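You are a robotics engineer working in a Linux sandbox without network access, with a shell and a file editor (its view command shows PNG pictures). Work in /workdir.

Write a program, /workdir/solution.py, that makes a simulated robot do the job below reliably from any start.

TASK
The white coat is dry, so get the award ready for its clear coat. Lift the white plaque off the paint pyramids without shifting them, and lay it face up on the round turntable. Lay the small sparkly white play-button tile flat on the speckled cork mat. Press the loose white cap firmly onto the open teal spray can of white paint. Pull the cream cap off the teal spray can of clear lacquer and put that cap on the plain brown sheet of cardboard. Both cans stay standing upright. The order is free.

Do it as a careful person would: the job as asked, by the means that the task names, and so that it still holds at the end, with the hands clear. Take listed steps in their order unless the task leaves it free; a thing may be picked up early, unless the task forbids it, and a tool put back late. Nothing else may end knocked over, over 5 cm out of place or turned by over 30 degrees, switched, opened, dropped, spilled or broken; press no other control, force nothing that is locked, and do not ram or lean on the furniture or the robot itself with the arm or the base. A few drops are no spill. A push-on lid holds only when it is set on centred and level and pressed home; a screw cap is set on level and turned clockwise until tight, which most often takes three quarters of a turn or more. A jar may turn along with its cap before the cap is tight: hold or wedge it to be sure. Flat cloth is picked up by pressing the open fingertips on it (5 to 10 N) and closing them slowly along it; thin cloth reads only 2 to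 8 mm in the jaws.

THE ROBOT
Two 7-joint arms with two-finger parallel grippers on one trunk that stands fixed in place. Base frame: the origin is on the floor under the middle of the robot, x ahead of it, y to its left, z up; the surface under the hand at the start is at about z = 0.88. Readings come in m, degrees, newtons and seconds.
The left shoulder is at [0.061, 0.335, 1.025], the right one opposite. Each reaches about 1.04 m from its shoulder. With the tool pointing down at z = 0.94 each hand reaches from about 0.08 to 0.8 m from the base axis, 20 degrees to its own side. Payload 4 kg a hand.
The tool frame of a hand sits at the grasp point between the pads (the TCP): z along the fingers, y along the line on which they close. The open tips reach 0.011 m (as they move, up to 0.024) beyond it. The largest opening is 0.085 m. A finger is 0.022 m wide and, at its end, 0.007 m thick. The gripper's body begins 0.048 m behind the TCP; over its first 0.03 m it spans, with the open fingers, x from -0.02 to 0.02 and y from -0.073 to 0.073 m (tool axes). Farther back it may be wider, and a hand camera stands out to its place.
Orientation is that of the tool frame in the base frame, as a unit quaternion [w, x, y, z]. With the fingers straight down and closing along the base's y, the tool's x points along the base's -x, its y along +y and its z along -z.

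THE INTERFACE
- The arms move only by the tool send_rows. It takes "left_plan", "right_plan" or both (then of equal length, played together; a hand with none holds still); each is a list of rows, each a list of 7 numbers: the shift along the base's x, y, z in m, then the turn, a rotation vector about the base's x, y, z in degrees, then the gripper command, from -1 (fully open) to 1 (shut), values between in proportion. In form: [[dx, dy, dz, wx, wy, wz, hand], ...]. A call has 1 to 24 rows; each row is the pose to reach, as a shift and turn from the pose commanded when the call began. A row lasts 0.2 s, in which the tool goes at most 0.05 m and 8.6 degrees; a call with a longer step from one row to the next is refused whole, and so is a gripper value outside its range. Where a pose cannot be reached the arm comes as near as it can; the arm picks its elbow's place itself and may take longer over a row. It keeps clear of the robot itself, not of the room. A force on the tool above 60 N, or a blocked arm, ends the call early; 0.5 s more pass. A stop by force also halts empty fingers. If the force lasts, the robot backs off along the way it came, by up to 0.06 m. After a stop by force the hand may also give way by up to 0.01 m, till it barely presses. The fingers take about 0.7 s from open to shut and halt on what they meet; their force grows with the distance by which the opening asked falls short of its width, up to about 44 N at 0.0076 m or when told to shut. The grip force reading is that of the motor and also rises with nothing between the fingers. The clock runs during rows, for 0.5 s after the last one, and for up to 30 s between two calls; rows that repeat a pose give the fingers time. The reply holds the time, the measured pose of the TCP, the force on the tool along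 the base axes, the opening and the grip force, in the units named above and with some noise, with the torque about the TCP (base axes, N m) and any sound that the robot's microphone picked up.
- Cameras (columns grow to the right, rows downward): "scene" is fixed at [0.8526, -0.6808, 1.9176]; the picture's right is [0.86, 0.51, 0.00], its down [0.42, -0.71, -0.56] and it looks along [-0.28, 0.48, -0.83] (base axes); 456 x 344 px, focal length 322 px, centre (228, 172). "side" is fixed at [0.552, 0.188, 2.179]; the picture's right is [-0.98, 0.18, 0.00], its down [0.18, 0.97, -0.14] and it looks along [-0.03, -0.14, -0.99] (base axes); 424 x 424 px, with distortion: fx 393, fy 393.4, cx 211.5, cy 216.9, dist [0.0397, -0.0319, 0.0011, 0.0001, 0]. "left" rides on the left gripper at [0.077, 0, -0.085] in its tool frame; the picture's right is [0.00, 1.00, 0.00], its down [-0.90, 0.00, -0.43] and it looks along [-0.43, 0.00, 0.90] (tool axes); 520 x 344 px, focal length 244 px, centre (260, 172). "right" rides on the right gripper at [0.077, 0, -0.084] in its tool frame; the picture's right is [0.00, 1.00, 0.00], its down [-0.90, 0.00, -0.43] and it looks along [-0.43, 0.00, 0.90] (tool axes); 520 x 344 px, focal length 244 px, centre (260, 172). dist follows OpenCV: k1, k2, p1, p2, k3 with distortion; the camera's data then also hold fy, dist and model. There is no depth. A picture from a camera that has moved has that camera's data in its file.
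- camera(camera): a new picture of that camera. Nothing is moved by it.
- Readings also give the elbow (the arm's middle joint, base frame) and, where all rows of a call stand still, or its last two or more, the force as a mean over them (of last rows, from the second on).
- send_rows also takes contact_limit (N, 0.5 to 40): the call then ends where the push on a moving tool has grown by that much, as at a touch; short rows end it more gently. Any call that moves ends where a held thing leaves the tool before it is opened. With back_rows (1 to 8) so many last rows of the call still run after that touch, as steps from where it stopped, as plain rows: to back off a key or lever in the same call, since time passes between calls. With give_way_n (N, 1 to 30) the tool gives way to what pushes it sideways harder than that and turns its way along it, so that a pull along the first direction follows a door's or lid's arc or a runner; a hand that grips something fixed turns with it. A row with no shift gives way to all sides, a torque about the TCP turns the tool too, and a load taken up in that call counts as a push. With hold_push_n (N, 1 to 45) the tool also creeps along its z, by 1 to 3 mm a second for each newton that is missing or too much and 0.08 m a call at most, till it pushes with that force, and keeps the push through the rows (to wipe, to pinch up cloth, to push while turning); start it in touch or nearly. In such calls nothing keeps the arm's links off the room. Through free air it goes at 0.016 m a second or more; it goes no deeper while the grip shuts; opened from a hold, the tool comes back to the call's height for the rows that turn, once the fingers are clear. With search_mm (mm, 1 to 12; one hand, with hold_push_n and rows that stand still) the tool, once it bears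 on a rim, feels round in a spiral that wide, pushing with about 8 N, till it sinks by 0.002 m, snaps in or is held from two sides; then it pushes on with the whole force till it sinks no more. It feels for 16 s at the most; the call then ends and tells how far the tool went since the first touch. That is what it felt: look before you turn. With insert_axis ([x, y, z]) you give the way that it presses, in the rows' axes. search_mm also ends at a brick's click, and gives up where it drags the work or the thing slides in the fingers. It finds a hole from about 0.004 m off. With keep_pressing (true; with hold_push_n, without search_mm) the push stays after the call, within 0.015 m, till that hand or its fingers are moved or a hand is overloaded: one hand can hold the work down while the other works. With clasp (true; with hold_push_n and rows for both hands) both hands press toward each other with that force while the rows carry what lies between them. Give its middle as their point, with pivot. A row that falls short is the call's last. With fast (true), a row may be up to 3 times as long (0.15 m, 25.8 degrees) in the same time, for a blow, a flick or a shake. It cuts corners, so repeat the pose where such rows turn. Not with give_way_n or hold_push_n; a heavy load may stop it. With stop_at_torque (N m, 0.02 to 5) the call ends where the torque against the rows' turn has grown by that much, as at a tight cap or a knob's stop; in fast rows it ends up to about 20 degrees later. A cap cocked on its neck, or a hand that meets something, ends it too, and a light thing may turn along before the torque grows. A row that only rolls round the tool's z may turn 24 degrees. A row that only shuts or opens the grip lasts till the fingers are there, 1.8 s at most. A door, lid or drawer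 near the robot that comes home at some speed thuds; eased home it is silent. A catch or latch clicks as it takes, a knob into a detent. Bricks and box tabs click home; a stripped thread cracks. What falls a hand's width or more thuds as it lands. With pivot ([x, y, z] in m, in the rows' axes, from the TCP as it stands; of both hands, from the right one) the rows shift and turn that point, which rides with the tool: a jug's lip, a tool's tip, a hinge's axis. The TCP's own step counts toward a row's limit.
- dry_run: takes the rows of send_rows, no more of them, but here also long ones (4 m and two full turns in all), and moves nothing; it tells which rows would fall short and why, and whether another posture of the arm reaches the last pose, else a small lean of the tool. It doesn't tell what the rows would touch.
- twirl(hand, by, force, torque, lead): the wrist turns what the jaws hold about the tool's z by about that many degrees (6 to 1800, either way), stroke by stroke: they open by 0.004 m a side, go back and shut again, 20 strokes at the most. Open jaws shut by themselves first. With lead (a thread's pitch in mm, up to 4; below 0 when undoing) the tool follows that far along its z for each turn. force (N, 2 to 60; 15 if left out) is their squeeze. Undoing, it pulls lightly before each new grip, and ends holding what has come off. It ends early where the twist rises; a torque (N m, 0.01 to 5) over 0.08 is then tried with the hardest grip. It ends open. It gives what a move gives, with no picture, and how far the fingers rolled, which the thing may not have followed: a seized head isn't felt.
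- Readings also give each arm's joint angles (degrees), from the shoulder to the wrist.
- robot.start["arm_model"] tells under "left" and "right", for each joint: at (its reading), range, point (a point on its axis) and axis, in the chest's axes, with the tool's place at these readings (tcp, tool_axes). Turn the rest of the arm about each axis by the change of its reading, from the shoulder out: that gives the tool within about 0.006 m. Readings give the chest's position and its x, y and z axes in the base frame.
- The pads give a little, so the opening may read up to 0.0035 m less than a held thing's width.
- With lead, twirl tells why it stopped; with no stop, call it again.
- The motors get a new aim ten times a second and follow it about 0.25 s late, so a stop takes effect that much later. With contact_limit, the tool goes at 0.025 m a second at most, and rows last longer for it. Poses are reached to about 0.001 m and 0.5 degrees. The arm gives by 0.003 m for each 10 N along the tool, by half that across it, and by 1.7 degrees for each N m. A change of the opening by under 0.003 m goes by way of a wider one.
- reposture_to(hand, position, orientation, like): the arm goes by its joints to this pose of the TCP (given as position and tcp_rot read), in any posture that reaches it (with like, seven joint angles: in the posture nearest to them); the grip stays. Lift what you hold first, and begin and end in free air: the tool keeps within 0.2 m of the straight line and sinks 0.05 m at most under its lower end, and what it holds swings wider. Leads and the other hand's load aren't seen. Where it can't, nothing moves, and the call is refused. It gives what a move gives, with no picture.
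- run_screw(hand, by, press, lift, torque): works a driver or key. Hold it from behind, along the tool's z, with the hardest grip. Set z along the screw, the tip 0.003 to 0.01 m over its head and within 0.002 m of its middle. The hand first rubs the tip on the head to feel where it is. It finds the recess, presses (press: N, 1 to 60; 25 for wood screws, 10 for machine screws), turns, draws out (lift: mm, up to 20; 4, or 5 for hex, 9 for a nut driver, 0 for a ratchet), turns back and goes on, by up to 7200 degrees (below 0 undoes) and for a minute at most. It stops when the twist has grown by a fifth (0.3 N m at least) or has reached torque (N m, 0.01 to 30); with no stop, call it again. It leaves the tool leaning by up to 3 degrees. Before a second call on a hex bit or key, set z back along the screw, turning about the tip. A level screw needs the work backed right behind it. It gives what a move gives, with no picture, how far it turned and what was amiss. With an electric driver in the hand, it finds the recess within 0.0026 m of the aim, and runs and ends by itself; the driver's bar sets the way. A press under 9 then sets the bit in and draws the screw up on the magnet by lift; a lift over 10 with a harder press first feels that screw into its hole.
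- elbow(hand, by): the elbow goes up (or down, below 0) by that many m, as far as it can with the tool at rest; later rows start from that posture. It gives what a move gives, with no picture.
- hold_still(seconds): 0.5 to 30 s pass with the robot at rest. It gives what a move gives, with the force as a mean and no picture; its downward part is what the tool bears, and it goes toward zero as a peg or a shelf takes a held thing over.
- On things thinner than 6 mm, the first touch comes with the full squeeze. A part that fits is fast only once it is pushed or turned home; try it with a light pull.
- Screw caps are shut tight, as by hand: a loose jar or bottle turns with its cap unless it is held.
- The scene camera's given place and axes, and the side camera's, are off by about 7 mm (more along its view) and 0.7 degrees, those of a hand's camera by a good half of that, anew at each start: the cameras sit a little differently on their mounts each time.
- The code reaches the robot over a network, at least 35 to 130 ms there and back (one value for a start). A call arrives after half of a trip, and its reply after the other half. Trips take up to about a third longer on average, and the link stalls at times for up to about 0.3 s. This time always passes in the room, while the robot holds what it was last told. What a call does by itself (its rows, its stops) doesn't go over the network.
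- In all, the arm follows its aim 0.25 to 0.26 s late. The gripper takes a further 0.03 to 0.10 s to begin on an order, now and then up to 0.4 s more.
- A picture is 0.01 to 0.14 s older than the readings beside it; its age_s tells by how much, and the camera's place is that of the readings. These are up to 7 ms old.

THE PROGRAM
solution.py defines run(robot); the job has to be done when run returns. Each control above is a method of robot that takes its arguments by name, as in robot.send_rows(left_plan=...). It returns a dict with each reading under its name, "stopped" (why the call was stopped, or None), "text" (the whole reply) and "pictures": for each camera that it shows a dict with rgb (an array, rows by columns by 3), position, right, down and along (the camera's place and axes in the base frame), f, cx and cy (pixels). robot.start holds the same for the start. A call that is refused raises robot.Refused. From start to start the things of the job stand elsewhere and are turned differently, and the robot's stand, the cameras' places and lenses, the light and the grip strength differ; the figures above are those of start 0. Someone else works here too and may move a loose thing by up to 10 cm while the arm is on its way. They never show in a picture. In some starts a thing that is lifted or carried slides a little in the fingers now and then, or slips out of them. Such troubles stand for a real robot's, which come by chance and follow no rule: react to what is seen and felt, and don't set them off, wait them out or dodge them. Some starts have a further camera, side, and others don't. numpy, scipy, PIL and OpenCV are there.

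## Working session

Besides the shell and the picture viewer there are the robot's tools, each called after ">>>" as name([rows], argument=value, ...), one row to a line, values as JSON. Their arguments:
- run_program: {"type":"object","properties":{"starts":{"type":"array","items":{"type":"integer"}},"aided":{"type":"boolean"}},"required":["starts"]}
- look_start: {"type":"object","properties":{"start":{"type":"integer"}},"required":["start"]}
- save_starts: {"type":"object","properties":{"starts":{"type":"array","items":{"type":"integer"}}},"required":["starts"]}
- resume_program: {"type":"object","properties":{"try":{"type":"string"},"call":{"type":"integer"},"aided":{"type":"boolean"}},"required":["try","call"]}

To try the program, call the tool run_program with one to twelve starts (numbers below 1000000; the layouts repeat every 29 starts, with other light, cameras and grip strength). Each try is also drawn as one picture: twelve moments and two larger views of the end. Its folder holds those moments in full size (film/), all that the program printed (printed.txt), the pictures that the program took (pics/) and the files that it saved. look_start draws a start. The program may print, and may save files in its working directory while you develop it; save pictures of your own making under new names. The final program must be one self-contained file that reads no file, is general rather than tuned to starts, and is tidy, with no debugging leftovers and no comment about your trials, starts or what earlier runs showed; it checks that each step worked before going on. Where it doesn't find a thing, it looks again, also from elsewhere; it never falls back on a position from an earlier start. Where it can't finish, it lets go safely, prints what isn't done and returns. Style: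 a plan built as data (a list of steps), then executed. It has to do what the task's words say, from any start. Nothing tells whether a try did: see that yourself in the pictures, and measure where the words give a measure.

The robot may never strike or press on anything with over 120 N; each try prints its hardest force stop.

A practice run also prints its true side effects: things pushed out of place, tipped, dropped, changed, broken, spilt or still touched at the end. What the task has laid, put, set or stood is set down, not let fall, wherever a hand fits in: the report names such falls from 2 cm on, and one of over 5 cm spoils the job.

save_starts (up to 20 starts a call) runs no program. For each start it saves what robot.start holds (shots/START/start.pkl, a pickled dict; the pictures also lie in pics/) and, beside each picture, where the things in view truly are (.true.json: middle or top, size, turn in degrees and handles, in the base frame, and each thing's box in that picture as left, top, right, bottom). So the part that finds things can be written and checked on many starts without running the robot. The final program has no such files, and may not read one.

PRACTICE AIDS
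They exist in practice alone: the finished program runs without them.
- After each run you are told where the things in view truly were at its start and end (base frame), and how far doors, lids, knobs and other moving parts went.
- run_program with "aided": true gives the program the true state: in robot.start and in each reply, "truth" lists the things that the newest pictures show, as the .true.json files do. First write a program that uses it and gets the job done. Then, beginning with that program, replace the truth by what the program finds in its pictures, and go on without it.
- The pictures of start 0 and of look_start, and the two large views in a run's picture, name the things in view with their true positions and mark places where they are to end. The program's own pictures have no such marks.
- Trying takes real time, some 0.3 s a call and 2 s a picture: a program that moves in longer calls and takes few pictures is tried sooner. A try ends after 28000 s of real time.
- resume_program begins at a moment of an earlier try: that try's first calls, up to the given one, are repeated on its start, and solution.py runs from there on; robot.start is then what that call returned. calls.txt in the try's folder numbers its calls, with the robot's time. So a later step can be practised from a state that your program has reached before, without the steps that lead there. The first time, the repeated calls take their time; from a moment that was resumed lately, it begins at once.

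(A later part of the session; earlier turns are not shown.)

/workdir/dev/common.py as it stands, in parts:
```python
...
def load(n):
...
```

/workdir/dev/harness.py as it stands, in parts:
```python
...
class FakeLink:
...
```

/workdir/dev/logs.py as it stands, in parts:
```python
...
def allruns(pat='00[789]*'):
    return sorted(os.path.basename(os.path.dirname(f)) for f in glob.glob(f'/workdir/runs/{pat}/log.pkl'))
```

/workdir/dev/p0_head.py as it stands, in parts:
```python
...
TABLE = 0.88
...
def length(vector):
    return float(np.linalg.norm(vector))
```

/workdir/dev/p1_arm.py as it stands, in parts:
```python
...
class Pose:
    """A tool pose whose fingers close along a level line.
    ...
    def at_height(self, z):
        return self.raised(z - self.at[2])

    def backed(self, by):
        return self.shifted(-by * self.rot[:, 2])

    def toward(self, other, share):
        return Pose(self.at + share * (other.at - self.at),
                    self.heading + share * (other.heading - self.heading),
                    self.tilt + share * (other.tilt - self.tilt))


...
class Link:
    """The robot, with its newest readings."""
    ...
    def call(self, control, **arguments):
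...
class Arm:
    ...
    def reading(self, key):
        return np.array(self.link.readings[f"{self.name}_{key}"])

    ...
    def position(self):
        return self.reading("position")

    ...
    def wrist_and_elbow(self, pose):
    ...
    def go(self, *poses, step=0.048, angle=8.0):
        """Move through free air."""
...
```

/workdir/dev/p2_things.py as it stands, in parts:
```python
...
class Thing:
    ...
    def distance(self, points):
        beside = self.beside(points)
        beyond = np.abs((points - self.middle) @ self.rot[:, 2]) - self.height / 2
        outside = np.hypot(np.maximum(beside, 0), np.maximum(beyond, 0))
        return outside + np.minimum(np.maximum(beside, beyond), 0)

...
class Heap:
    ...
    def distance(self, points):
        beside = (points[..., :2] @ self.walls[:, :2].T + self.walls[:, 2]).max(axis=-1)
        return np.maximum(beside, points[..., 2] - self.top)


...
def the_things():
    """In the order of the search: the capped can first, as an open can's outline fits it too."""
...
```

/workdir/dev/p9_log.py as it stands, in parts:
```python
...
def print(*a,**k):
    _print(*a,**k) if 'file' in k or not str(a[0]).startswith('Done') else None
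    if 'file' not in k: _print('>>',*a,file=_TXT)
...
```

View /workdir/runs/017_start86/film.png

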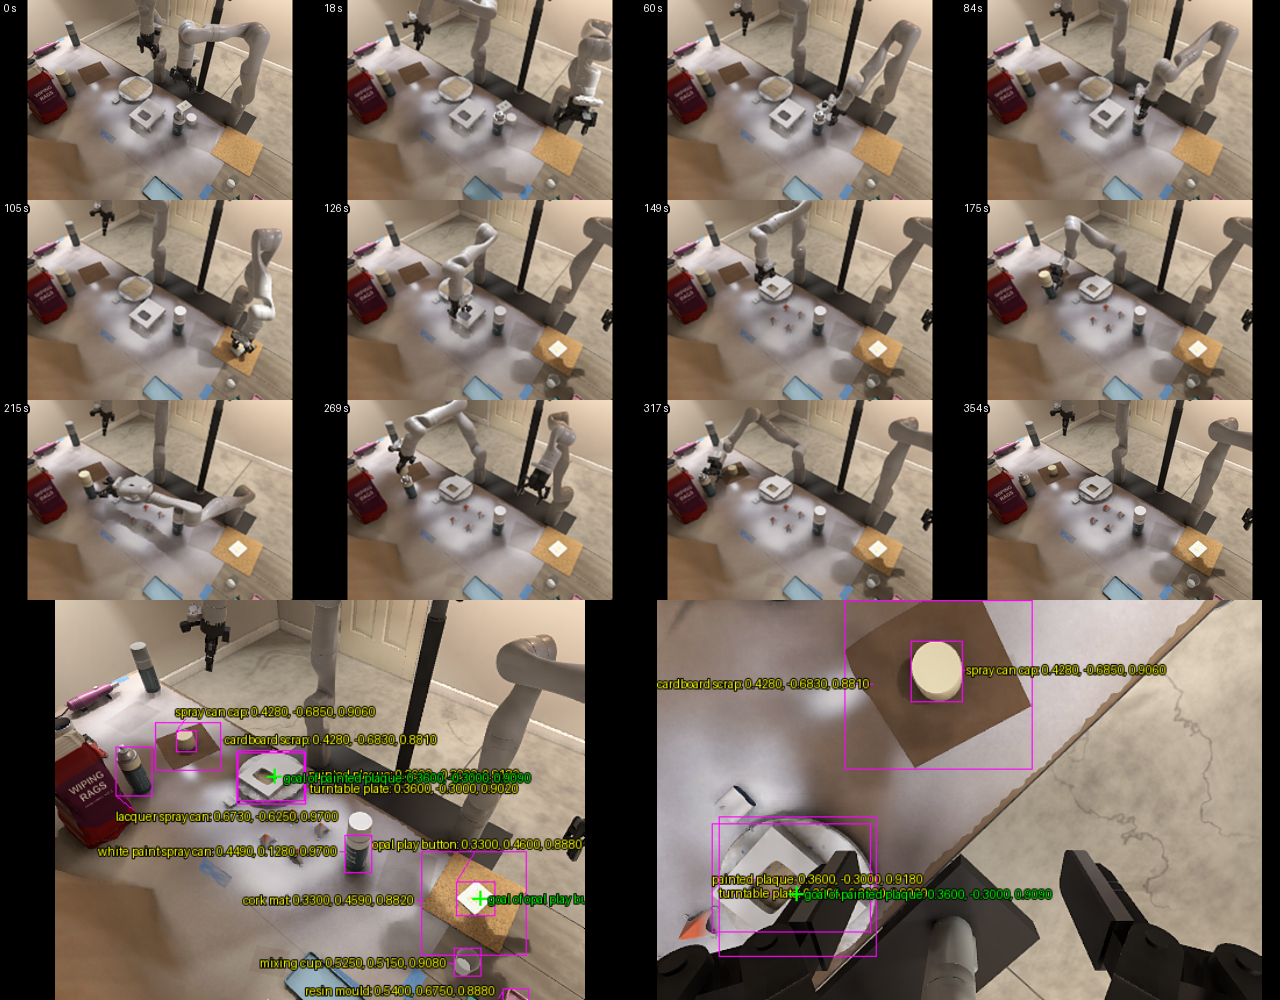

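```bash
cd /workdir/dev; cat > t14.py <<'E'
exec(open('harness.py').read())
import sys
for r in allruns(sys.argv[1]):
    L=pickle.load(open(f'/workdir/runs/{r}/log.pkl','rb')); out=[]
    for i,e in enumerate(L):
        if 'belief' not in e: continue
        TH=the_things()
        for n,(f,ro,found,fallen,capped) in e['belief'].items():
            t=TH[n]; t.foot,t.rot,t.found=f,ro,found
        arm=Arm(FakeLink(e['read']),e['cam']); w,ide=arm.wrist_and_elbow(arm.pose); el=arm.reading('elbow')
        P=np.array([end+s*(el-end) for end in(w,arm.shoulder) for s in np.linspace(0.1,1,10)])
        gap=min([t.distance(P).min() for t in TH.values() if t.found]+[P[:,2].min()-TABLE])-0.05
        out.append((gap,ide[2]-el[2],length((ide-el)[:2]),i,e['cam'][0],e['tag'],round(arm.pose.tilt)))
    g=min(out); s=max(out,key=lambda o:o[1])
    print(r,'min gap %.3f sag %.2f lat %.2f'%g[:3],g[3:],'| max sag gap %.3f sag %.2f lat %.2f'%s[:3],s[3:],'| n sag>0.05: %d/%d'%(sum(o[1]>0.05 for o in out),len(out)))
E
python3 t14.py '01[267]*'; python3 t14.py '009*'
```

```text
012_start1 min gap 0.110 sag 0.22 lat 0.26 (20, 'l', 'white cap', 53) | max sag gap 0.110 sag 0.22 lat 0.26 (20, 'l', 'white cap', 53) | n sag>0.05: 18/55
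012_start11 min gap 0.082 sag 0.10 lat 0.15 (48, 'r', 'cream cap', 24) | max sag gap 0.114 sag 0.22 lat 0.32 (49, 'r', 'cream cap', 25) | n sag>0.05: 12/56
012_start13 min gap -0.036 sag -0.00 lat 0.01 (128, 'r', 'plaque', 16) | max sag gap 0.115 sag 0.11 lat 0.20 (101, 'l', 'white cap', 56) | n sag>0.05: 36/353
012_start22 min gap 0.106 sag 0.06 lat 0.16 (82, 'l', 'lacquer can', 78) | max sag gap 0.122 sag 0.14 lat 0.29 (76, 'r', 'plaque', 16) | n sag>0.05: 17/99
012_start24 min gap 0.070 sag 0.15 lat 0.19 (49, 'l', 'lacquer can', 78) | max sag gap 0.105 sag 0.31 lat 0.51 (33, 'l', 'mat', 40) | n sag>0.05: 17/59
012_start25 min gap 0.052 sag 0.28 lat 0.22 (46, 'l', 'lacquer can', 78) | max sag gap 0.055 sag 0.30 lat 0.24 (45, 'l', 'lacquer can', 78) | n sag>0.05: 7/64
016_start66 min gap 0.042 sag 0.07 lat 0.15 (38, 'l', 'lacquer can', 77) | max sag gap 0.042 sag 0.07 lat 0.15 (38, 'l', 'lacquer can', 77) | n sag>0.05: 2/56
017_start1 min gap 0.097 sag 0.24 lat 0.27 (61, 'l', 'lacquer can', 78) | max sag gap 0.099 sag 0.25 lat 0.28 (60, 'l', 'lacquer can', 78) | n sag>0.05: 13/72
017_start13 min gap 0.082 sag 0.21 lat 0.24 (42, 'l', 'lacquer can', 78) | max sag gap 0.109 sag 0.28 lat 0.38 (22, 'l', 'white cap', 24) | n sag>0.05: 20/57
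017_start18 min gap 0.082 sag 0.08 lat 0.20 (90, 'r', 'lacquer can', 78) | max sag gap 0.107 sag 0.28 lat 0.55 (49, 'l', 'tile', 40) | n sag>0.05: 15/96
017_start19 min gap 0.022 sag 0.40 lat 0.30 (49, 'r', 'lacquer can', 77) | max sag gap 0.022 sag 0.40 lat 0.30 (49, 'r', 'lacquer can', 77) | n sag>0.05: 8/80
017_start22 min gap 0.111 sag 0.08 lat 0.18 (61, 'l', 'lacquer can', 78) | max sag gap 0.115 sag 0.21 lat 0.46 (28, 'l', 'tile', 40) | n sag>0.05: 14/74
017_start24 min gap 0.070 sag 0.16 lat 0.19 (46, 'l', 'lacquer can', 78) | max sag gap 0.079 sag 0.18 lat 0.21 (45, 'l', 'lacquer can', 78) | n sag>0.05: 13/62
017_start67 min gap 0.066 sag 0.22 lat 0.29 (58, 'r', 'lacquer can', 78) | max sag gap 0.105 sag 0.24 lat 0.30 (56, 'r', 'lacquer can', 78) | n sag>0.05: 6/65
017_start68 min gap 0.078 sag 0.08 lat 0.16 (40, 'l', 'lacquer can', 78) | max sag gap 0.080 sag 0.10 lat 0.23 (51, 'r', 'lacquer can', 78) | n sag>0.05: 10/57
017_start81 min gap 0.090 sag 0.07 lat 0.15 (40, 'l', 'lacquer can', 77) | max sag gap 0.111 sag 0.07 lat 0.17 (39, 'l', 'lacquer can', 77) | n sag>0.05: 2/57
017_start84 min gap 0.074 sag 0.21 lat 0.28 (35, 'r', 'lacquer can', 78) | max sag gap 0.094 sag 0.24 lat 0.30 (37, 'r', 'lacquer can', 78) | n sag>0.05: 7/57
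017_start86 min gap 0.002 sag 0.06 lat 0.13 (40, 'l', 'lacquer can', 77) | max sag gap 0.011 sag 0.07 lat 0.15 (39, 'l', 'lacquer can', 77) | n sag>0.05: 7/61
009_start0 min gap 0.103 sag 0.10 lat 0.16 (40, 'l', 'lacquer can', 78) | max sag gap 0.105 sag 0.12 lat 0.19 (39, 'l', 'lacquer can', 78) | n sag>0.05: 4/50
009_start15 min gap 0.112 sag 0.06 lat 0.16 (33, 'l', 'lacquer can', 78) | max sag gap 0.123 sag 0.12 lat 0.21 (108, 'r', 'cream cap', 15) | n sag>0.05: 31/146
009_start17 min gap 0.079 sag 0.09 lat 0.19 (34, 'l', 'lacquer can', 78) | max sag gap 0.126 sag 0.10 lat 0.30 (41, 'r', 'cream cap', 16) | n sag>0.05: 11/50
009_start26 min gap 0.081 sag 0.07 lat 0.15 (40, 'l', 'lacquer can', 77) | max sag gap 0.127 sag 0.08 lat 0.19 (146, 'r', 'lacquer can', 15) | n sag>0.05: 31/170
009_start3 min gap 0.106 sag 0.11 lat 0.18 (34, 'l', 'lacquer can', 78) | max sag gap 0.108 sag 0.12 lat 0.20 (33, 'l', 'lacquer can', 78) | n sag>0.05: 4/44
009_start41 min gap 0.106 sag 0.22 lat 0.28 (34, 'l', 'lacquer can', 72) | max sag gap 0.107 sag 0.22 lat 0.29 (33, 'l', 'lacquer can', 72) | n sag>0.05: 3/44
009_start8 min gap 0.086 sag 0.01 lat 0.08 (65, 'r', 'lacquer can', 78) | max sag gap 0.130 sag 0.07 lat 0.25 (69, 'l', 'mat', 25) | n sag>0.05: 2/70
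009_start9 min gap 0.079 sag 0.10 lat 0.17 (40, 'l', 'lacquer can', 78) | max sag gap 0.100 sag 0.12 lat 0.20 (39, 'l', 'lacquer can', 78) | n sag>0.05: 5/59
```

```bash
cd /workdir/dev; grep " 221.6 s" ../runs/017_start19/calls.txt; grep " 189.4 s" ../runs/017_start86/calls.txt; cat > x2.py <<'E'

def run(robot):
    link=Link(robot); L=Arm(link,'left'); R=Arm(link,'right'); L.partner=R; R.partner=L
    A=L if L.position[0]>R.position[0] else R
    def show(s):
        ide=A.wrist_and_elbow(A.pose)[1]; el=A.reading('elbow')
        print(s,f"t{link.readings['time']:.1f} err {length(A.position-A.pose.at)*1000:.1f} el {el} ideal {ide.round(3)} J{A.reading('joint angles').round().astype(int).tolist()}",link.readings['stopped'] or '')
    def up(by=None):
        sag=A.wrist_and_elbow(A.pose)[1][2]-A.reading('elbow')[2]
        try:
            r=link.call('elbow',hand=A.name,by=float(by or sag)); show(f'up {by or sag:.2f}'); print('    ',[l for l in r['text'].split('\n') if not l.startswith(('left','right','chest','time'))])
        except Trouble as t: print(t)
    show('start'); up(); up(0.1)
    top=A.pose; goal=replace(top.at_height(0.99),tilt=78.0)
    for k in (1,2,3):
        A.go(top.toward(goal,k/3)); show(f'down {k}')
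    up()
    A.go(goal.backed(-0.04)); show('in'); up()
    A.go(goal,top); show('back'); up()
    A.go(Pose(np.array([0.3,0.6*A.side,TABLE+0.33]),45.0*A.side,15.0)); show('rest'); up(); up(0.05)
E
cat p0_head.py p1_arm.py x2.py > ../solution.py
```

```text
142 221.6 s send_rows
126 189.4 s send_rows
127 189.4 s camera
```

>>> resume_program(try="017_start19", call=142, aided=true)

```text
start 19: the program ran to its end; ended at 242 s after 13 calls; force stops 0; side effects: none; picture: runs/018_start19/film.png
truly, at the start (base frame, m): painted plaque middle [0.539, -0.023, 0.936], turned -90.0 degrees; turntable top [0.41, -0.25, 0.909], turned -90.0 degrees; opal play button middle [0.34, 0.091, 0.883], turned 51.0 degrees; cork mat top [0.396, 0.403, 0.885], turned 94.0 degrees; white paint spray can middle [0.68, 0.203, 0.97], turned -172.0 degrees; lacquer spray can middle [0.604, -0.55, 0.97], turned -127.0 degrees; cardboard scrap middle [0.395, -0.631, 0.881], turned 166.0 degrees; spray can cap middle [0.39, 0.2, 0.905], turned -90.0 degrees; paint pyramid middle [0.476, 0.02, 0.903], turned -91.0 degrees; white paint nozzle middle [0.68, 0.203, 1.072], slid to -0.0 (shut 0.0, open 0.003); turntable plate middle [0.41, -0.25, 0.902], turned to 0.0 degrees (shut 0.0, open 360.0); paint pyramid middle [0.493, -0.085, 0.903], turned -79.0 degrees; paint pyramid middle [0.598, 0.03, 0.903], turned -52.0 degrees; cork mat middle [0.396, 0.403, 0.882], turned 95.0 degrees; paint pyramid middle [0.617, -0.084, 0.903], turned -82.0 degrees; used tape loop middle [0.571, -0.283, 0.888], turned -95.0 degrees
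truly, at the end (base frame, m): painted plaque middle [0.41, -0.251, 0.918], turned -135.0 degrees; turntable top [0.41, -0.25, 0.909], turned -90.0 degrees; opal play button middle [0.394, 0.403, 0.888], turned -138.0 degrees; cork mat top [0.396, 0.403, 0.885], turned 94.0 degrees; white paint spray can middle [0.68, 0.203, 0.97], turned -172.0 degrees; lacquer spray can middle [0.604, -0.55, 0.97], turned -127.0 degrees; cardboard scrap middle [0.395, -0.631, 0.881], turned 166.0 degrees; spray can cap middle [0.604, -0.55, 1.061], turned -127.0 degrees; cork mat middle [0.396, 0.403, 0.882], turned 95.0 degrees; mixing cup middle [0.575, 0.565, 0.908], turned -90.0 degrees
truly, parts that move: white paint nozzle slides from 0 (shut) to 3 (open) mm: -0 at the start, -0 to -0 on the way, -0 at the end; turntable plate turns from 0 (shut) to 360 (open) degrees: 0 at the start, 0 to 0.1 on the way, 0.1 at the end
start t217.2 err 0.0 el [ 0.2604 -0.0224  1.2309] ideal [ 0.104 -0.329  1.444] J[59, 60, 125, 106, -59, 61, 13] 
up 0.21 t221.5 err 0.8 el [ 0.0999 -0.2344  1.4326] ideal [ 0.104 -0.329  1.444] J[74, 13, 81, 106, 34, 41, -68] 
     []
up 0.10 t222.7 err 0.8 el [ 0.097  -0.2603  1.4356] ideal [ 0.104 -0.329  1.444] J[68, 10, 72, 106, 41, 44, -75] 
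     []
down 1 t223.7 err 3.2 el [ 0.1259 -0.1705  1.4084] ideal [ 0.136 -0.318  1.439] J[71, 23, 79, 119, 55, 26, -98] 
down 2 t224.9 err 2.9 el [ 0.1931 -0.0074  1.2626] ideal [ 0.205 -0.293  1.418] J[70, 55, 92, 129, 58, -3, -117] 
down 3 t226.0 err 2.1 el [0.2301 0.05   1.0722] ideal [ 0.298 -0.254  1.363] J[68, 83, 94, 134, 41, -17, -122] 
up 0.29 t231.1 err 1.9 el [ 0.2479 -0.0664  1.2958] ideal [ 0.298 -0.254  1.363] J[56, 49, 56, 134, -65, -38, -6] 
     []
in t231.9 err 4.4 el [ 0.285  -0.0914  1.2885] ideal [ 0.317 -0.279  1.354] J[48, 51, 54, 131, -58, -38, -10] 
up 0.07 t234.1 err 4.6 el [ 0.3088 -0.2423  1.3533] ideal [ 0.317 -0.279  1.354] J[20, 39, 13, 130, -66, -66, 8] 
     []
back t236.5 err 2.9 el [ 0.1032 -0.3281  1.4433] ideal [ 0.104 -0.329  1.444] J[8, 6, 1, 104, -126, -53, 94] 
up 0.00 t237.4 err 2.2 el [ 0.1032 -0.3281  1.4433] ideal [ 0.104 -0.329  1.444] J[8, 6, 1, 104, -126, -53, 93] 
     []
rest t239.5 err 5.3 el [-0.0326 -0.4152  1.4271] ideal [ 0.041 -0.312  1.445] J[39, -18, 61, 84, -159, -90, 162] 
up 0.02 t241.0 err 5.4 el [-0.0054 -0.3659  1.4376] ideal [ 0.041 -0.312  1.445] J[21, -11, 56, 83, -169, -88, 172] 
     []
up 0.05 t241.9 err 5.2 el [-0.0054 -0.3659  1.4376] ideal [ 0.041 -0.312  1.445] J[21, -11, 56, 83, -169, -88, 172] 
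     []
```

>>> resume_program(try="017_start86", call=126, aided=true)

```text
start 86: the program ran to its end; ended at 220 s after 14 calls; force stops 0; side effects: lacquer can was pushed out of place; picture: runs/019_start86/film.png
truly, at the start (base frame, m): painted plaque middle [0.489, -0.073, 0.936], turned -90.0 degrees; turntable top [0.36, -0.3, 0.909], turned -90.0 degrees; opal play button middle [0.262, 0.049, 0.883], turned -13.0 degrees; cork mat top [0.33, 0.459, 0.885], turned 1.0 degrees; white paint spray can middle [0.449, 0.128, 0.97], turned 75.0 degrees; lacquer spray can middle [0.672, -0.626, 0.97], turned -44.0 degrees; cardboard scrap middle [0.428, -0.683, 0.881], turned -106.0 degrees; white paint nozzle middle [0.449, 0.128, 1.072], slid to -0.0 (shut 0.0, open 0.003); spray can cap middle [0.34, 0.15, 0.905], turned -90.0 degrees; paint pyramid middle [0.426, -0.03, 0.903], turned -91.0 degrees; turntable plate middle [0.36, -0.3, 0.902], turned to 0.0 degrees (shut 0.0, open 360.0); paint pyramid middle [0.548, -0.02, 0.903], turned -52.0 degrees; paint pyramid middle [0.443, -0.135, 0.903], turned -79.0 degrees; paint pyramid middle [0.567, -0.134, 0.903], turned -82.0 degrees; used tape loop middle [0.521, -0.334, 0.888], turned -95.0 degrees
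truly, at the end (base frame, m): painted plaque middle [0.359, -0.299, 0.918], turned -90.0 degrees; turntable top [0.36, -0.3, 0.909], turned -90.0 degrees; opal play button middle [0.33, 0.46, 0.888], turned -13.0 degrees; cork mat top [0.33, 0.459, 0.885], turned 1.0 degrees; white paint spray can middle [0.449, 0.128, 0.97], turned 75.0 degrees; lacquer spray can middle [0.591, -0.496, 0.97], turned -44.0 degrees; cardboard scrap middle [0.428, -0.683, 0.881], turned -106.0 degrees; spray can cap middle [0.591, -0.496, 1.061], turned -44.0 degrees; cork mat middle [0.33, 0.459, 0.882], turned 3.0 degrees; mixing cup middle [0.525, 0.515, 0.908], turned -90.0 degrees; resin mould middle [0.54, 0.675, 0.888], turned -90.0 degrees; turntable plate middle [0.36, -0.3, 0.902], turned to -0.2 degrees (shut 0.0, open 360.0)
truly, parts that move: white paint nozzle slides from 0 (shut) to 3 (open) mm: -0 at the start, -0 to -0 on the way, -0 at the end; turntable plate turns from 0 (shut) to 360 (open) degrees: 0 at the start, -0.2 to 0 on the way, -0.2 at the end; glue gun trigger slides from 0 (shut) to 10 (open) mm: -0 at the start, -0 to -0 on the way, -0 at the end
start t194.6 err 0.0 el [0.3202 0.1041 1.2695] ideal [0.282 0.078 1.274] J[42, 55, -35, 26, 14, 55, 19] 
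up 0.00 t195.5 err 1.0 el [0.3185 0.1026 1.268 ] ideal [0.282 0.078 1.274] J[42, 55, -35, 26, 14, 55, 19] 
     []
up 0.10 t196.8 err 1.1 el [0.3086 0.1001 1.2727] ideal [0.282 0.078 1.274] J[44, 54, -26, 26, 5, 55, 21] 
     []
down 1 t198.7 err 3.9 el [0.3247 0.1471 1.2953] ideal [0.268 0.103 1.309] J[36, 51, -31, 54, -2, 24, 29] 
down 2 t199.9 err 4.8 el [0.3782 0.1743 1.2542] ideal [0.277 0.1   1.298] J[27, 57, -45, 68, 0, 1, 40] 
down 3 t201.0 err 4.4 el [0.432  0.1987 1.1663] ideal [0.3   0.081 1.261] J[21, 71, -59, 74, 12, -15, 46] 
up 0.09 t204.4 err 4.5 el [0.3328 0.1078 1.2545] ideal [0.3   0.081 1.261] J[40, 57, -13, 75, 45, -32, -23] 
     []
in t205.2 err 3.8 el [0.3434 0.0897 1.2262] ideal [0.305 0.061 1.231] J[41, 62, -15, 66, 48, -27, -26] 
up 0.00 t206.1 err 4.3 el [0.343  0.0894 1.225 ] ideal [0.305 0.061 1.231] J[41, 62, -15, 66, 48, -27, -26] 
     []
back t209.5 err 5.4 el [0.3544 0.1152 1.2352] ideal [0.282 0.078 1.274] J[38, 61, -71, 27, 52, 58, 9] 
up 0.04 t212.0 err 5.3 el [0.3544 0.1152 1.2352] ideal [0.282 0.078 1.274] J[38, 61, -70, 28, 53, 58, 9] 
     []
rest t218.2 err 4.3 el [0.037  0.3135 1.4442] ideal [0.041 0.312 1.445] J[-45, -4, 4, 83, -1, 86, 4] 
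up 0.00 t219.1 err 4.5 el [0.037  0.3135 1.4442] ideal [0.041 0.312 1.445] J[-45, -4, 4, 83, -1, 86, 4] 
     []
up 0.05 t220.0 err 4.4 el [0.037  0.3135 1.4442] ideal [0.041 0.312 1.445] J[-45, -4, 4, 83, -1, 86, 4] 
     []
```

```bash
cd /workdir/dev; ls; wc -l p*.py; cat p0_head.py p1_arm.py
```

```text
all.txt
bak1
bak2
bak3
brief.sh
build.sh
cal.pkl
cal_007_start0.pkl
cal_007_start12.pkl
cal_007_start7.pkl
cal_007_start9.pkl
cal_008_start14.pkl
cal_008_start15.pkl
cal_008_start17.pkl
cal_008_start23.pkl
cal_008_start26.pkl
cal_008_start28.pkl
cal_008_start3.pkl
cal_008_start36.pkl
cal_008_start41.pkl
cal_008_start8.pkl
cal_009_start0.pkl
cal_009_start15.pkl
cal_009_start17.pkl
cal_009_start26.pkl
cal_009_start3.pkl
cal_009_start41.pkl
cal_009_start8.pkl
cal_009_start9.pkl
cal_010_start0.pkl
cal_010_start1.pkl
cal_010_start10.pkl
cal_010_start11.pkl
cal_010_start12.pkl
cal_010_start13.pkl
cal_010_start2.pkl
cal_010_start3.pkl
cal_010_start4.pkl
cal_010_start5.pkl
cal_010_start6.pkl
cal_010_start7.pkl
cal_012_start1.pkl
cal_012_start11.pkl
cal_012_start13.pkl
cal_012_start22.pkl
cal_012_start24.pkl
cal_012_start25.pkl
common.py
e1.py
e2.py
e3.py
e4.py
e5.py
e6.py
e7.py
e8.py
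ed.py
fingers.pkl
harness.py
lib0.py
logs.py
m.png
m1.py
m2.png
m2.py
m3.py
m4.py
m5.py
m6.py
m7.py
m8.py
m9.py
m_scene_0.png
m_scene_12.png
m_scene_24.png
mk_tests.py
mont.py
o.txt
o1.txt
o2.txt
old_p1_arm.py
old_p2_things.py
old_p4_job.py
p0_head.py
p1_arm.py
p2_things.py
p3_eyes.py
p3_truth.py
p3b_eyes.py
p4_job.py
p8_body.py
p8_tests.py
p9_log.py
s3.py
scores.py
show.py
t1.py
t10.py
t11.py
t12.py
t13.py
t14.py
t2.py
t3.py
t4.py
t5.py
t6.py
t7.py
t8.py
t9.py
v1.py
x1.py
x2.py
   60 p0_head.py
  284 p1_arm.py
  204 p2_things.py
  312 p3_eyes.py
   32 p3_truth.py
  154 p3b_eyes.py
  742 p4_job.py
   47 p8_body.py
   50 p8_tests.py
   72 p9_log.py
 1957 total
"""Get the award ready for its clear coat.

The hand cameras find the things by their known shapes.  PLAN, at the end of
the file, lists the steps; each is carried out, checked and, if need be, tried
again.  Lengths are in metres, angles in degrees and forces in newtons.
"""
from collections import Counter
from contextlib import suppress
from copy import copy
from dataclasses import dataclass, field, replace
from functools import cached_property, partial
from itertools import product

import cv2
import numpy as np
from scipy.ndimage import maximum_filter, minimum_filter1d
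from scipy.spatial import ConvexHull
from scipy.spatial.transform import Rotation

TABLE = 0.88
UP = np.array([0.0, 0.0, 1.0])
OPEN = 0.085
WORK_AREA = (0.15, -0.9), (0.95, 0.8)


class Trouble(Exception):
    """A step has gone wrong; the text tells how.  `weight` is how many tries it uses up."""
    weight = 1.0


class Slip(Trouble):
    """A held thing has slid or fallen, which is no reason to give up soon."""
    weight = 0.3


def turn(vector):
    """The rotation matrix of a rotation vector in degrees."""
    return Rotation.from_rotvec(vector, degrees=True).as_matrix()


def turn_vector(matrix):
    return Rotation.from_matrix(matrix).as_rotvec(degrees=True)


def wrap(angle, period=360.0):
    return (angle + period / 2) % period - period / 2


def bearing(vector):
    return float(np.degrees(np.arctan2(vector[1], vector[0])))


def level(angle):
    """The level unit vector with that bearing."""
    return np.array([np.cos(np.radians(angle)), np.sin(np.radians(angle)), 0.0])


def length(vector):
    return float(np.linalg.norm(vector))


# ------------------------------------------------------------------ the arms

@dataclass(frozen=True)
class Pose:
    """A tool pose whose fingers close along a level line.

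    The hand camera lies on the side of `heading`, and the fingers lean from
    straight down toward that side by `tilt`.
    """
    at: np.ndarray
    heading: float
    tilt: float

    @cached_property
    def rot(self):
        return turn(UP * self.heading) @ turn([0, -self.tilt, 0]) @ np.diag([1.0, -1.0, -1.0])

    def shifted(self, by):
        return replace(self, at=self.at + by)

    def raised(self, by):
        return self.shifted(UP * by)

    def at_height(self, z):
        return self.raised(z - self.at[2])

    def backed(self, by):
        return self.shifted(-by * self.rot[:, 2])

    def toward(self, other, share):
        return Pose(self.at + share * (other.at - self.at),
                    self.heading + share * (other.heading - self.heading),
                    self.tilt + share * (other.tilt - self.tilt))


def steps_along(poses, shift, angle):
    """The poses after the first, filled in so that no step is longer than asked."""
    steps = []
    for a, b in zip(poses, poses[1:]):
        turned = np.hypot(b.heading - a.heading, b.tilt - a.tilt)
        count = int(np.ceil(max(length(b.at - a.at) / shift, turned / angle) - 1e-6))
        steps += [a.toward(b, k / count) for k in range(1, count + 1)]
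    return steps or [poses[-1]]


def tip_reach(opening):
    """How far the fingertips, which swing on links, stand out beyond the TCP."""
    link = 0.0572
    return 0.0243 - link + np.sqrt(link ** 2 - (opening / 2 - 0.005) ** 2)


@dataclass
class Load:
    """A held thing, with its foot and axes in the tool frame and the opening that holds it."""
    thing: "Thing"
    foot: np.ndarray
    rot: np.ndarray
    width: float
    first_foot: np.ndarray

    @property
    def loose(self):
        return length(self.foot - self.first_foot) > 0.016

    def carried_to(self, at, rot):
        return replace(self.thing, foot=at + rot @ self.foot, rot=rot @ self.rot)

    def resting_on(self, point, heading, lean=0.0):
        """The tool pose that rests it on a point, leaning by `lean` from upright."""
        upright = np.degrees(np.arctan2(self.rot[0, 2], -self.rot[2, 2]))
        pose = Pose(np.zeros(3), heading, float(wrap(upright + lean)))
        thing = self.carried_to(pose.at, pose.rot)
        return pose.shifted(point - (*thing.middle[:2], thing.bottom))


class Link:
    """The robot, with its newest readings."""

    def __init__(self, robot):
        self.robot = robot
        self.readings = robot.start

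    def call(self, control, **arguments):
        try:
            reply = getattr(self.robot, control)(**arguments)
        except self.robot.Refused as refusal:
            raise Trouble(f"{control} was refused: {refusal}") from refusal
        if "left_position" in reply:
            self.readings = reply
        return reply


class Arm:
    UPPER, FORE, HAND = 0.4208, 0.3143, 0.3095

    def __init__(self, link, name):
        self.link, self.name = link, name
        self.side = 1 if name == "left" else -1
        self.shoulder = np.array([0.061, 0.335 * self.side, 1.025])
        self.asked_opening = OPEN
        self.partner, self.load = None, None
        self.pose = self.measured_pose(near=self.outward(self.position))

    def reading(self, key):
        return np.array(self.link.readings[f"{self.name}_{key}"])

    @property
    def position(self):
        return self.reading("position")

    @property
    def rot(self):
        return Rotation.from_quat(np.roll(self.reading("tcp_rot"), -1)).as_matrix()

    @property
    def opening(self):
        return float(self.reading("opening"))

    @property
    def wound_up(self):
        """Whether the first joint has wandered so far round that it may soon run out."""
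        return abs(self.reading("joint angles")[0]) > 100

    def measured_pose(self, near):
        rot = self.rot
        heading = near + wrap(bearing(rot[:, 1]) + 90 - near)
        tilt = np.degrees(np.arctan2(rot[:, 2] @ level(heading), -rot[2, 2]))
        return Pose(self.position, heading, float(tilt))

    def outward(self, point):
        """The bearing of a point from the shoulder."""
        return bearing(point - self.shoulder)

    def nearest_heading(self, heading, point):
        """That heading, less the whole turns that the wrist would not make at a point."""
        return self.outward(point) + wrap(heading - self.outward(point))

    def headings(self, point, spread=120, step=15):
        return [self.outward(point) + off for off in range(-spread, spread + 1, step)]

    def hold(self, thing):
        """Note that the fingers hold the thing, where it is now."""
        foot = self.rot.T @ (thing.foot - self.position)
        first_foot = self.load.first_foot if self.holds(thing) else foot
        self.load = Load(thing, foot, self.rot.T @ thing.rot, self.opening, first_foot)

    def holds(self, thing):
        return self.load is not None and self.load.thing is thing

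    def follow_load(self):
        if self.load:
            self.load.thing.place_like(self.load.carried_to(self.position, self.rot))

    def lost_load(self):
        return self.load is not None and abs(self.opening - self.load.width) > 0.008

    # What the arm can reach, and the room that it takes.

    def wrist_and_elbow(self, pose):
        wrist = pose.at - self.HAND * pose.rot[:, 2]
        span = length(wrist - self.shoulder)
        along = (wrist - self.shoulder) / span
        above = UP - along[2] * along
        base = (self.UPPER ** 2 - self.FORE ** 2 + span ** 2) / (2 * span)
        rise = np.sqrt(max(self.UPPER ** 2 - base ** 2, 0.0))
        return wrist, self.shoulder + base * along + rise * above / max(length(above), 1e-6)

    def slack(self, pose):
        """How far inside its reach the arm is at a pose; below 0 outside."""
        wrist, elbow = self.wrist_and_elbow(pose)
        offset = wrist - self.shoulder
        bend = np.degrees(np.arccos(np.clip((wrist - elbow) @ pose.rot[:, 2] / self.FORE, -1, 1)))
        return min(0.726 - length(offset), length(offset) - 0.265,
                   length(offset[:2]) - 0.08, offset[0] + 0.02, (116 - bend) / 200)

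    def drawn_in(self, pose):
        """The pose, moved toward the shoulder as far as is needed to reach it."""
        inward = -level(self.outward(pose.at))
        for distance in np.arange(0, 0.3, 0.01):
            if self.slack(pose.shifted(distance * inward)) > 0.005:
                return pose.shifted(distance * inward)
        return pose

    def balls(self, pose, opening=OPEN):
        """Balls (x, y, z, radius) that cover the hand and the forearm."""
        hand = [(0, 0, -depth, 0.047) for depth in (0.115, 0.15, 0.19, 0.23, 0.27, 0.31)]
        hand.append((0.077, 0, -0.09, 0.03))
        for side in (-1, 1):
            finger = side * (opening / 2 + 0.005)
            hand += [(0, finger, tip_reach(opening) - 0.011, 0.011), (0, finger, -0.015, 0.013),
                     (0, finger, -0.035, 0.018), (0, side * 0.052, -0.062, 0.023),
                     (0, side * 0.018, -0.07, 0.023), (0.055, side * 0.025, -0.16, 0.025)]
        hand = np.array(hand)
        hand[:, :3] = pose.at + hand[:, :3] @ pose.rot.T
        wrist, elbow = self.wrist_and_elbow(pose)
        forearm = [(*(wrist + share * (elbow - wrist)), 0.05) for share in (0.2, 0.4, 0.6)]
        return np.vstack([hand, forearm])

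    def balls_now(self):
        """Balls that cover the whole arm as it stands."""
        wrist, elbow = self.wrist_and_elbow(self.pose)[0], self.reading("elbow")
        links = [(*(end + share * (elbow - end)), 0.055)
                 for end in (wrist, self.shoulder) for share in np.linspace(0.15, 1, 6)]
        return np.vstack([self.balls(self.pose, self.opening), links])

    def hulls(self):
        """Sets of points whose convex hulls cover the gripper as it stands."""
        tip, pad = tip_reach(self.opening), self.opening / 2
        cuts = [(0.011, pad, pad + 0.007, tip), (0.011, pad, pad + 0.0135, tip - 0.024),
                (0.013, pad, pad + 0.017, tip - 0.034), (0.017, pad - 0.003, pad + 0.031, tip - 0.045),
                (0.02, 0.006 + pad / 4, 0.066 + pad / 4, -0.06)]
        hulls = [list(product((-0.023, 0.023), (-0.03, 0.03), (-0.0535, -0.07)))]
        for side in (-1, 1):
            faces = [list(product((-x, x), (side * y, side * y_out), (z,))) for x, y, y_out, z in cuts]
            hulls += [near + far for near, far in zip(faces, faces[1:])]
        return [self.position + np.array(hull) @ self.rot.T for hull in hulls]

    # Motion.

    def rows(self, poses):
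        start, hand = self.pose, 1 - 2 * self.asked_opening / OPEN
        return [[*map(float, pose.at - start.at), *map(float, turn_vector(pose.rot @ start.rot.T)),
                 float(hand)] for pose in poses]

    def can_follow(self, poses):
        steps = steps_along([self.pose, *poses], 0.2, 30)
        reply = self.link.call("dry_run", **{f"{self.name}_plan": self.rows(steps[:24])})
        return f"{self.name} hand would fall short" not in reply

    def send(self, steps, **options):
        reply = self.link.call("send_rows", **{f"{self.name}_plan": self.rows(steps)}, **options)
        self.pose = steps[-1]
        if reply["stopped"]:
            self.pose = self.measured_pose(near=self.pose.heading)
        self.follow_load()
        if self.lost_load():
            raise Slip(f"the {self.load.thing.name} has slipped from the fingers")
        return reply

    def go(self, *poses, step=0.048, angle=8.0):
        """Move through free air."""
        steps = steps_along([self.pose, *poses], step, angle)
        for first in range(0, len(steps), 20):
            reply = self.send(steps[first:first + 20])
            if reply["stopped"]:
                raise Trouble(f"the {self.name} hand was stopped: {reply['stopped']}")
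            if length(self.position - self.pose.at) > 0.012:
                self.pose = self.measured_pose(near=self.pose.heading)
                raise Trouble(f"the {self.name} hand did not get where it was sent")

    def reposture(self, pose):
        """Go by the joints to a pose, and take an easy posture there."""
        joints = [45 * self.side, 0, 0, 82, 0, 86, 0]
        self.link.call("reposture_to", hand=self.name, position=pose.at.tolist(), like=joints,
                       orientation=np.roll(Rotation.from_matrix(pose.rot).as_quat(), 1).tolist())
        self.pose = self.measured_pose(near=pose.heading)

    def trim(self, goal):
        """Go to a near pose, and take out what the reading shows to be left over."""
        self.go(goal, step=0.015)
        if length(self.position - goal.at) > 0.0012:
            self.pose = replace(self.pose, at=self.position)
            self.go(goal)

    def feel(self, goal, force, step=0.004):
        """Creep toward a pose till the push grows by `force`; gives (touched, sounds)."""
        steps, sounds = steps_along([self.pose, goal], step, 1.0), ""
        for first in range(0, len(steps), 24):
            reply = self.send(steps[first:first + 24], contact_limit=force)
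            sounds += str(reply.get("heard", ""))
            if reply["stopped"]:
                return True, sounds
        return False, sounds

    def set_opening(self, opening):
        self.asked_opening = opening
        self.send([self.pose] * 2)

    def push(self):
        """The upward force on the tool at rest."""
        self.link.call("hold_still", seconds=0.6)
        return float(self.reading("force")[2])
```

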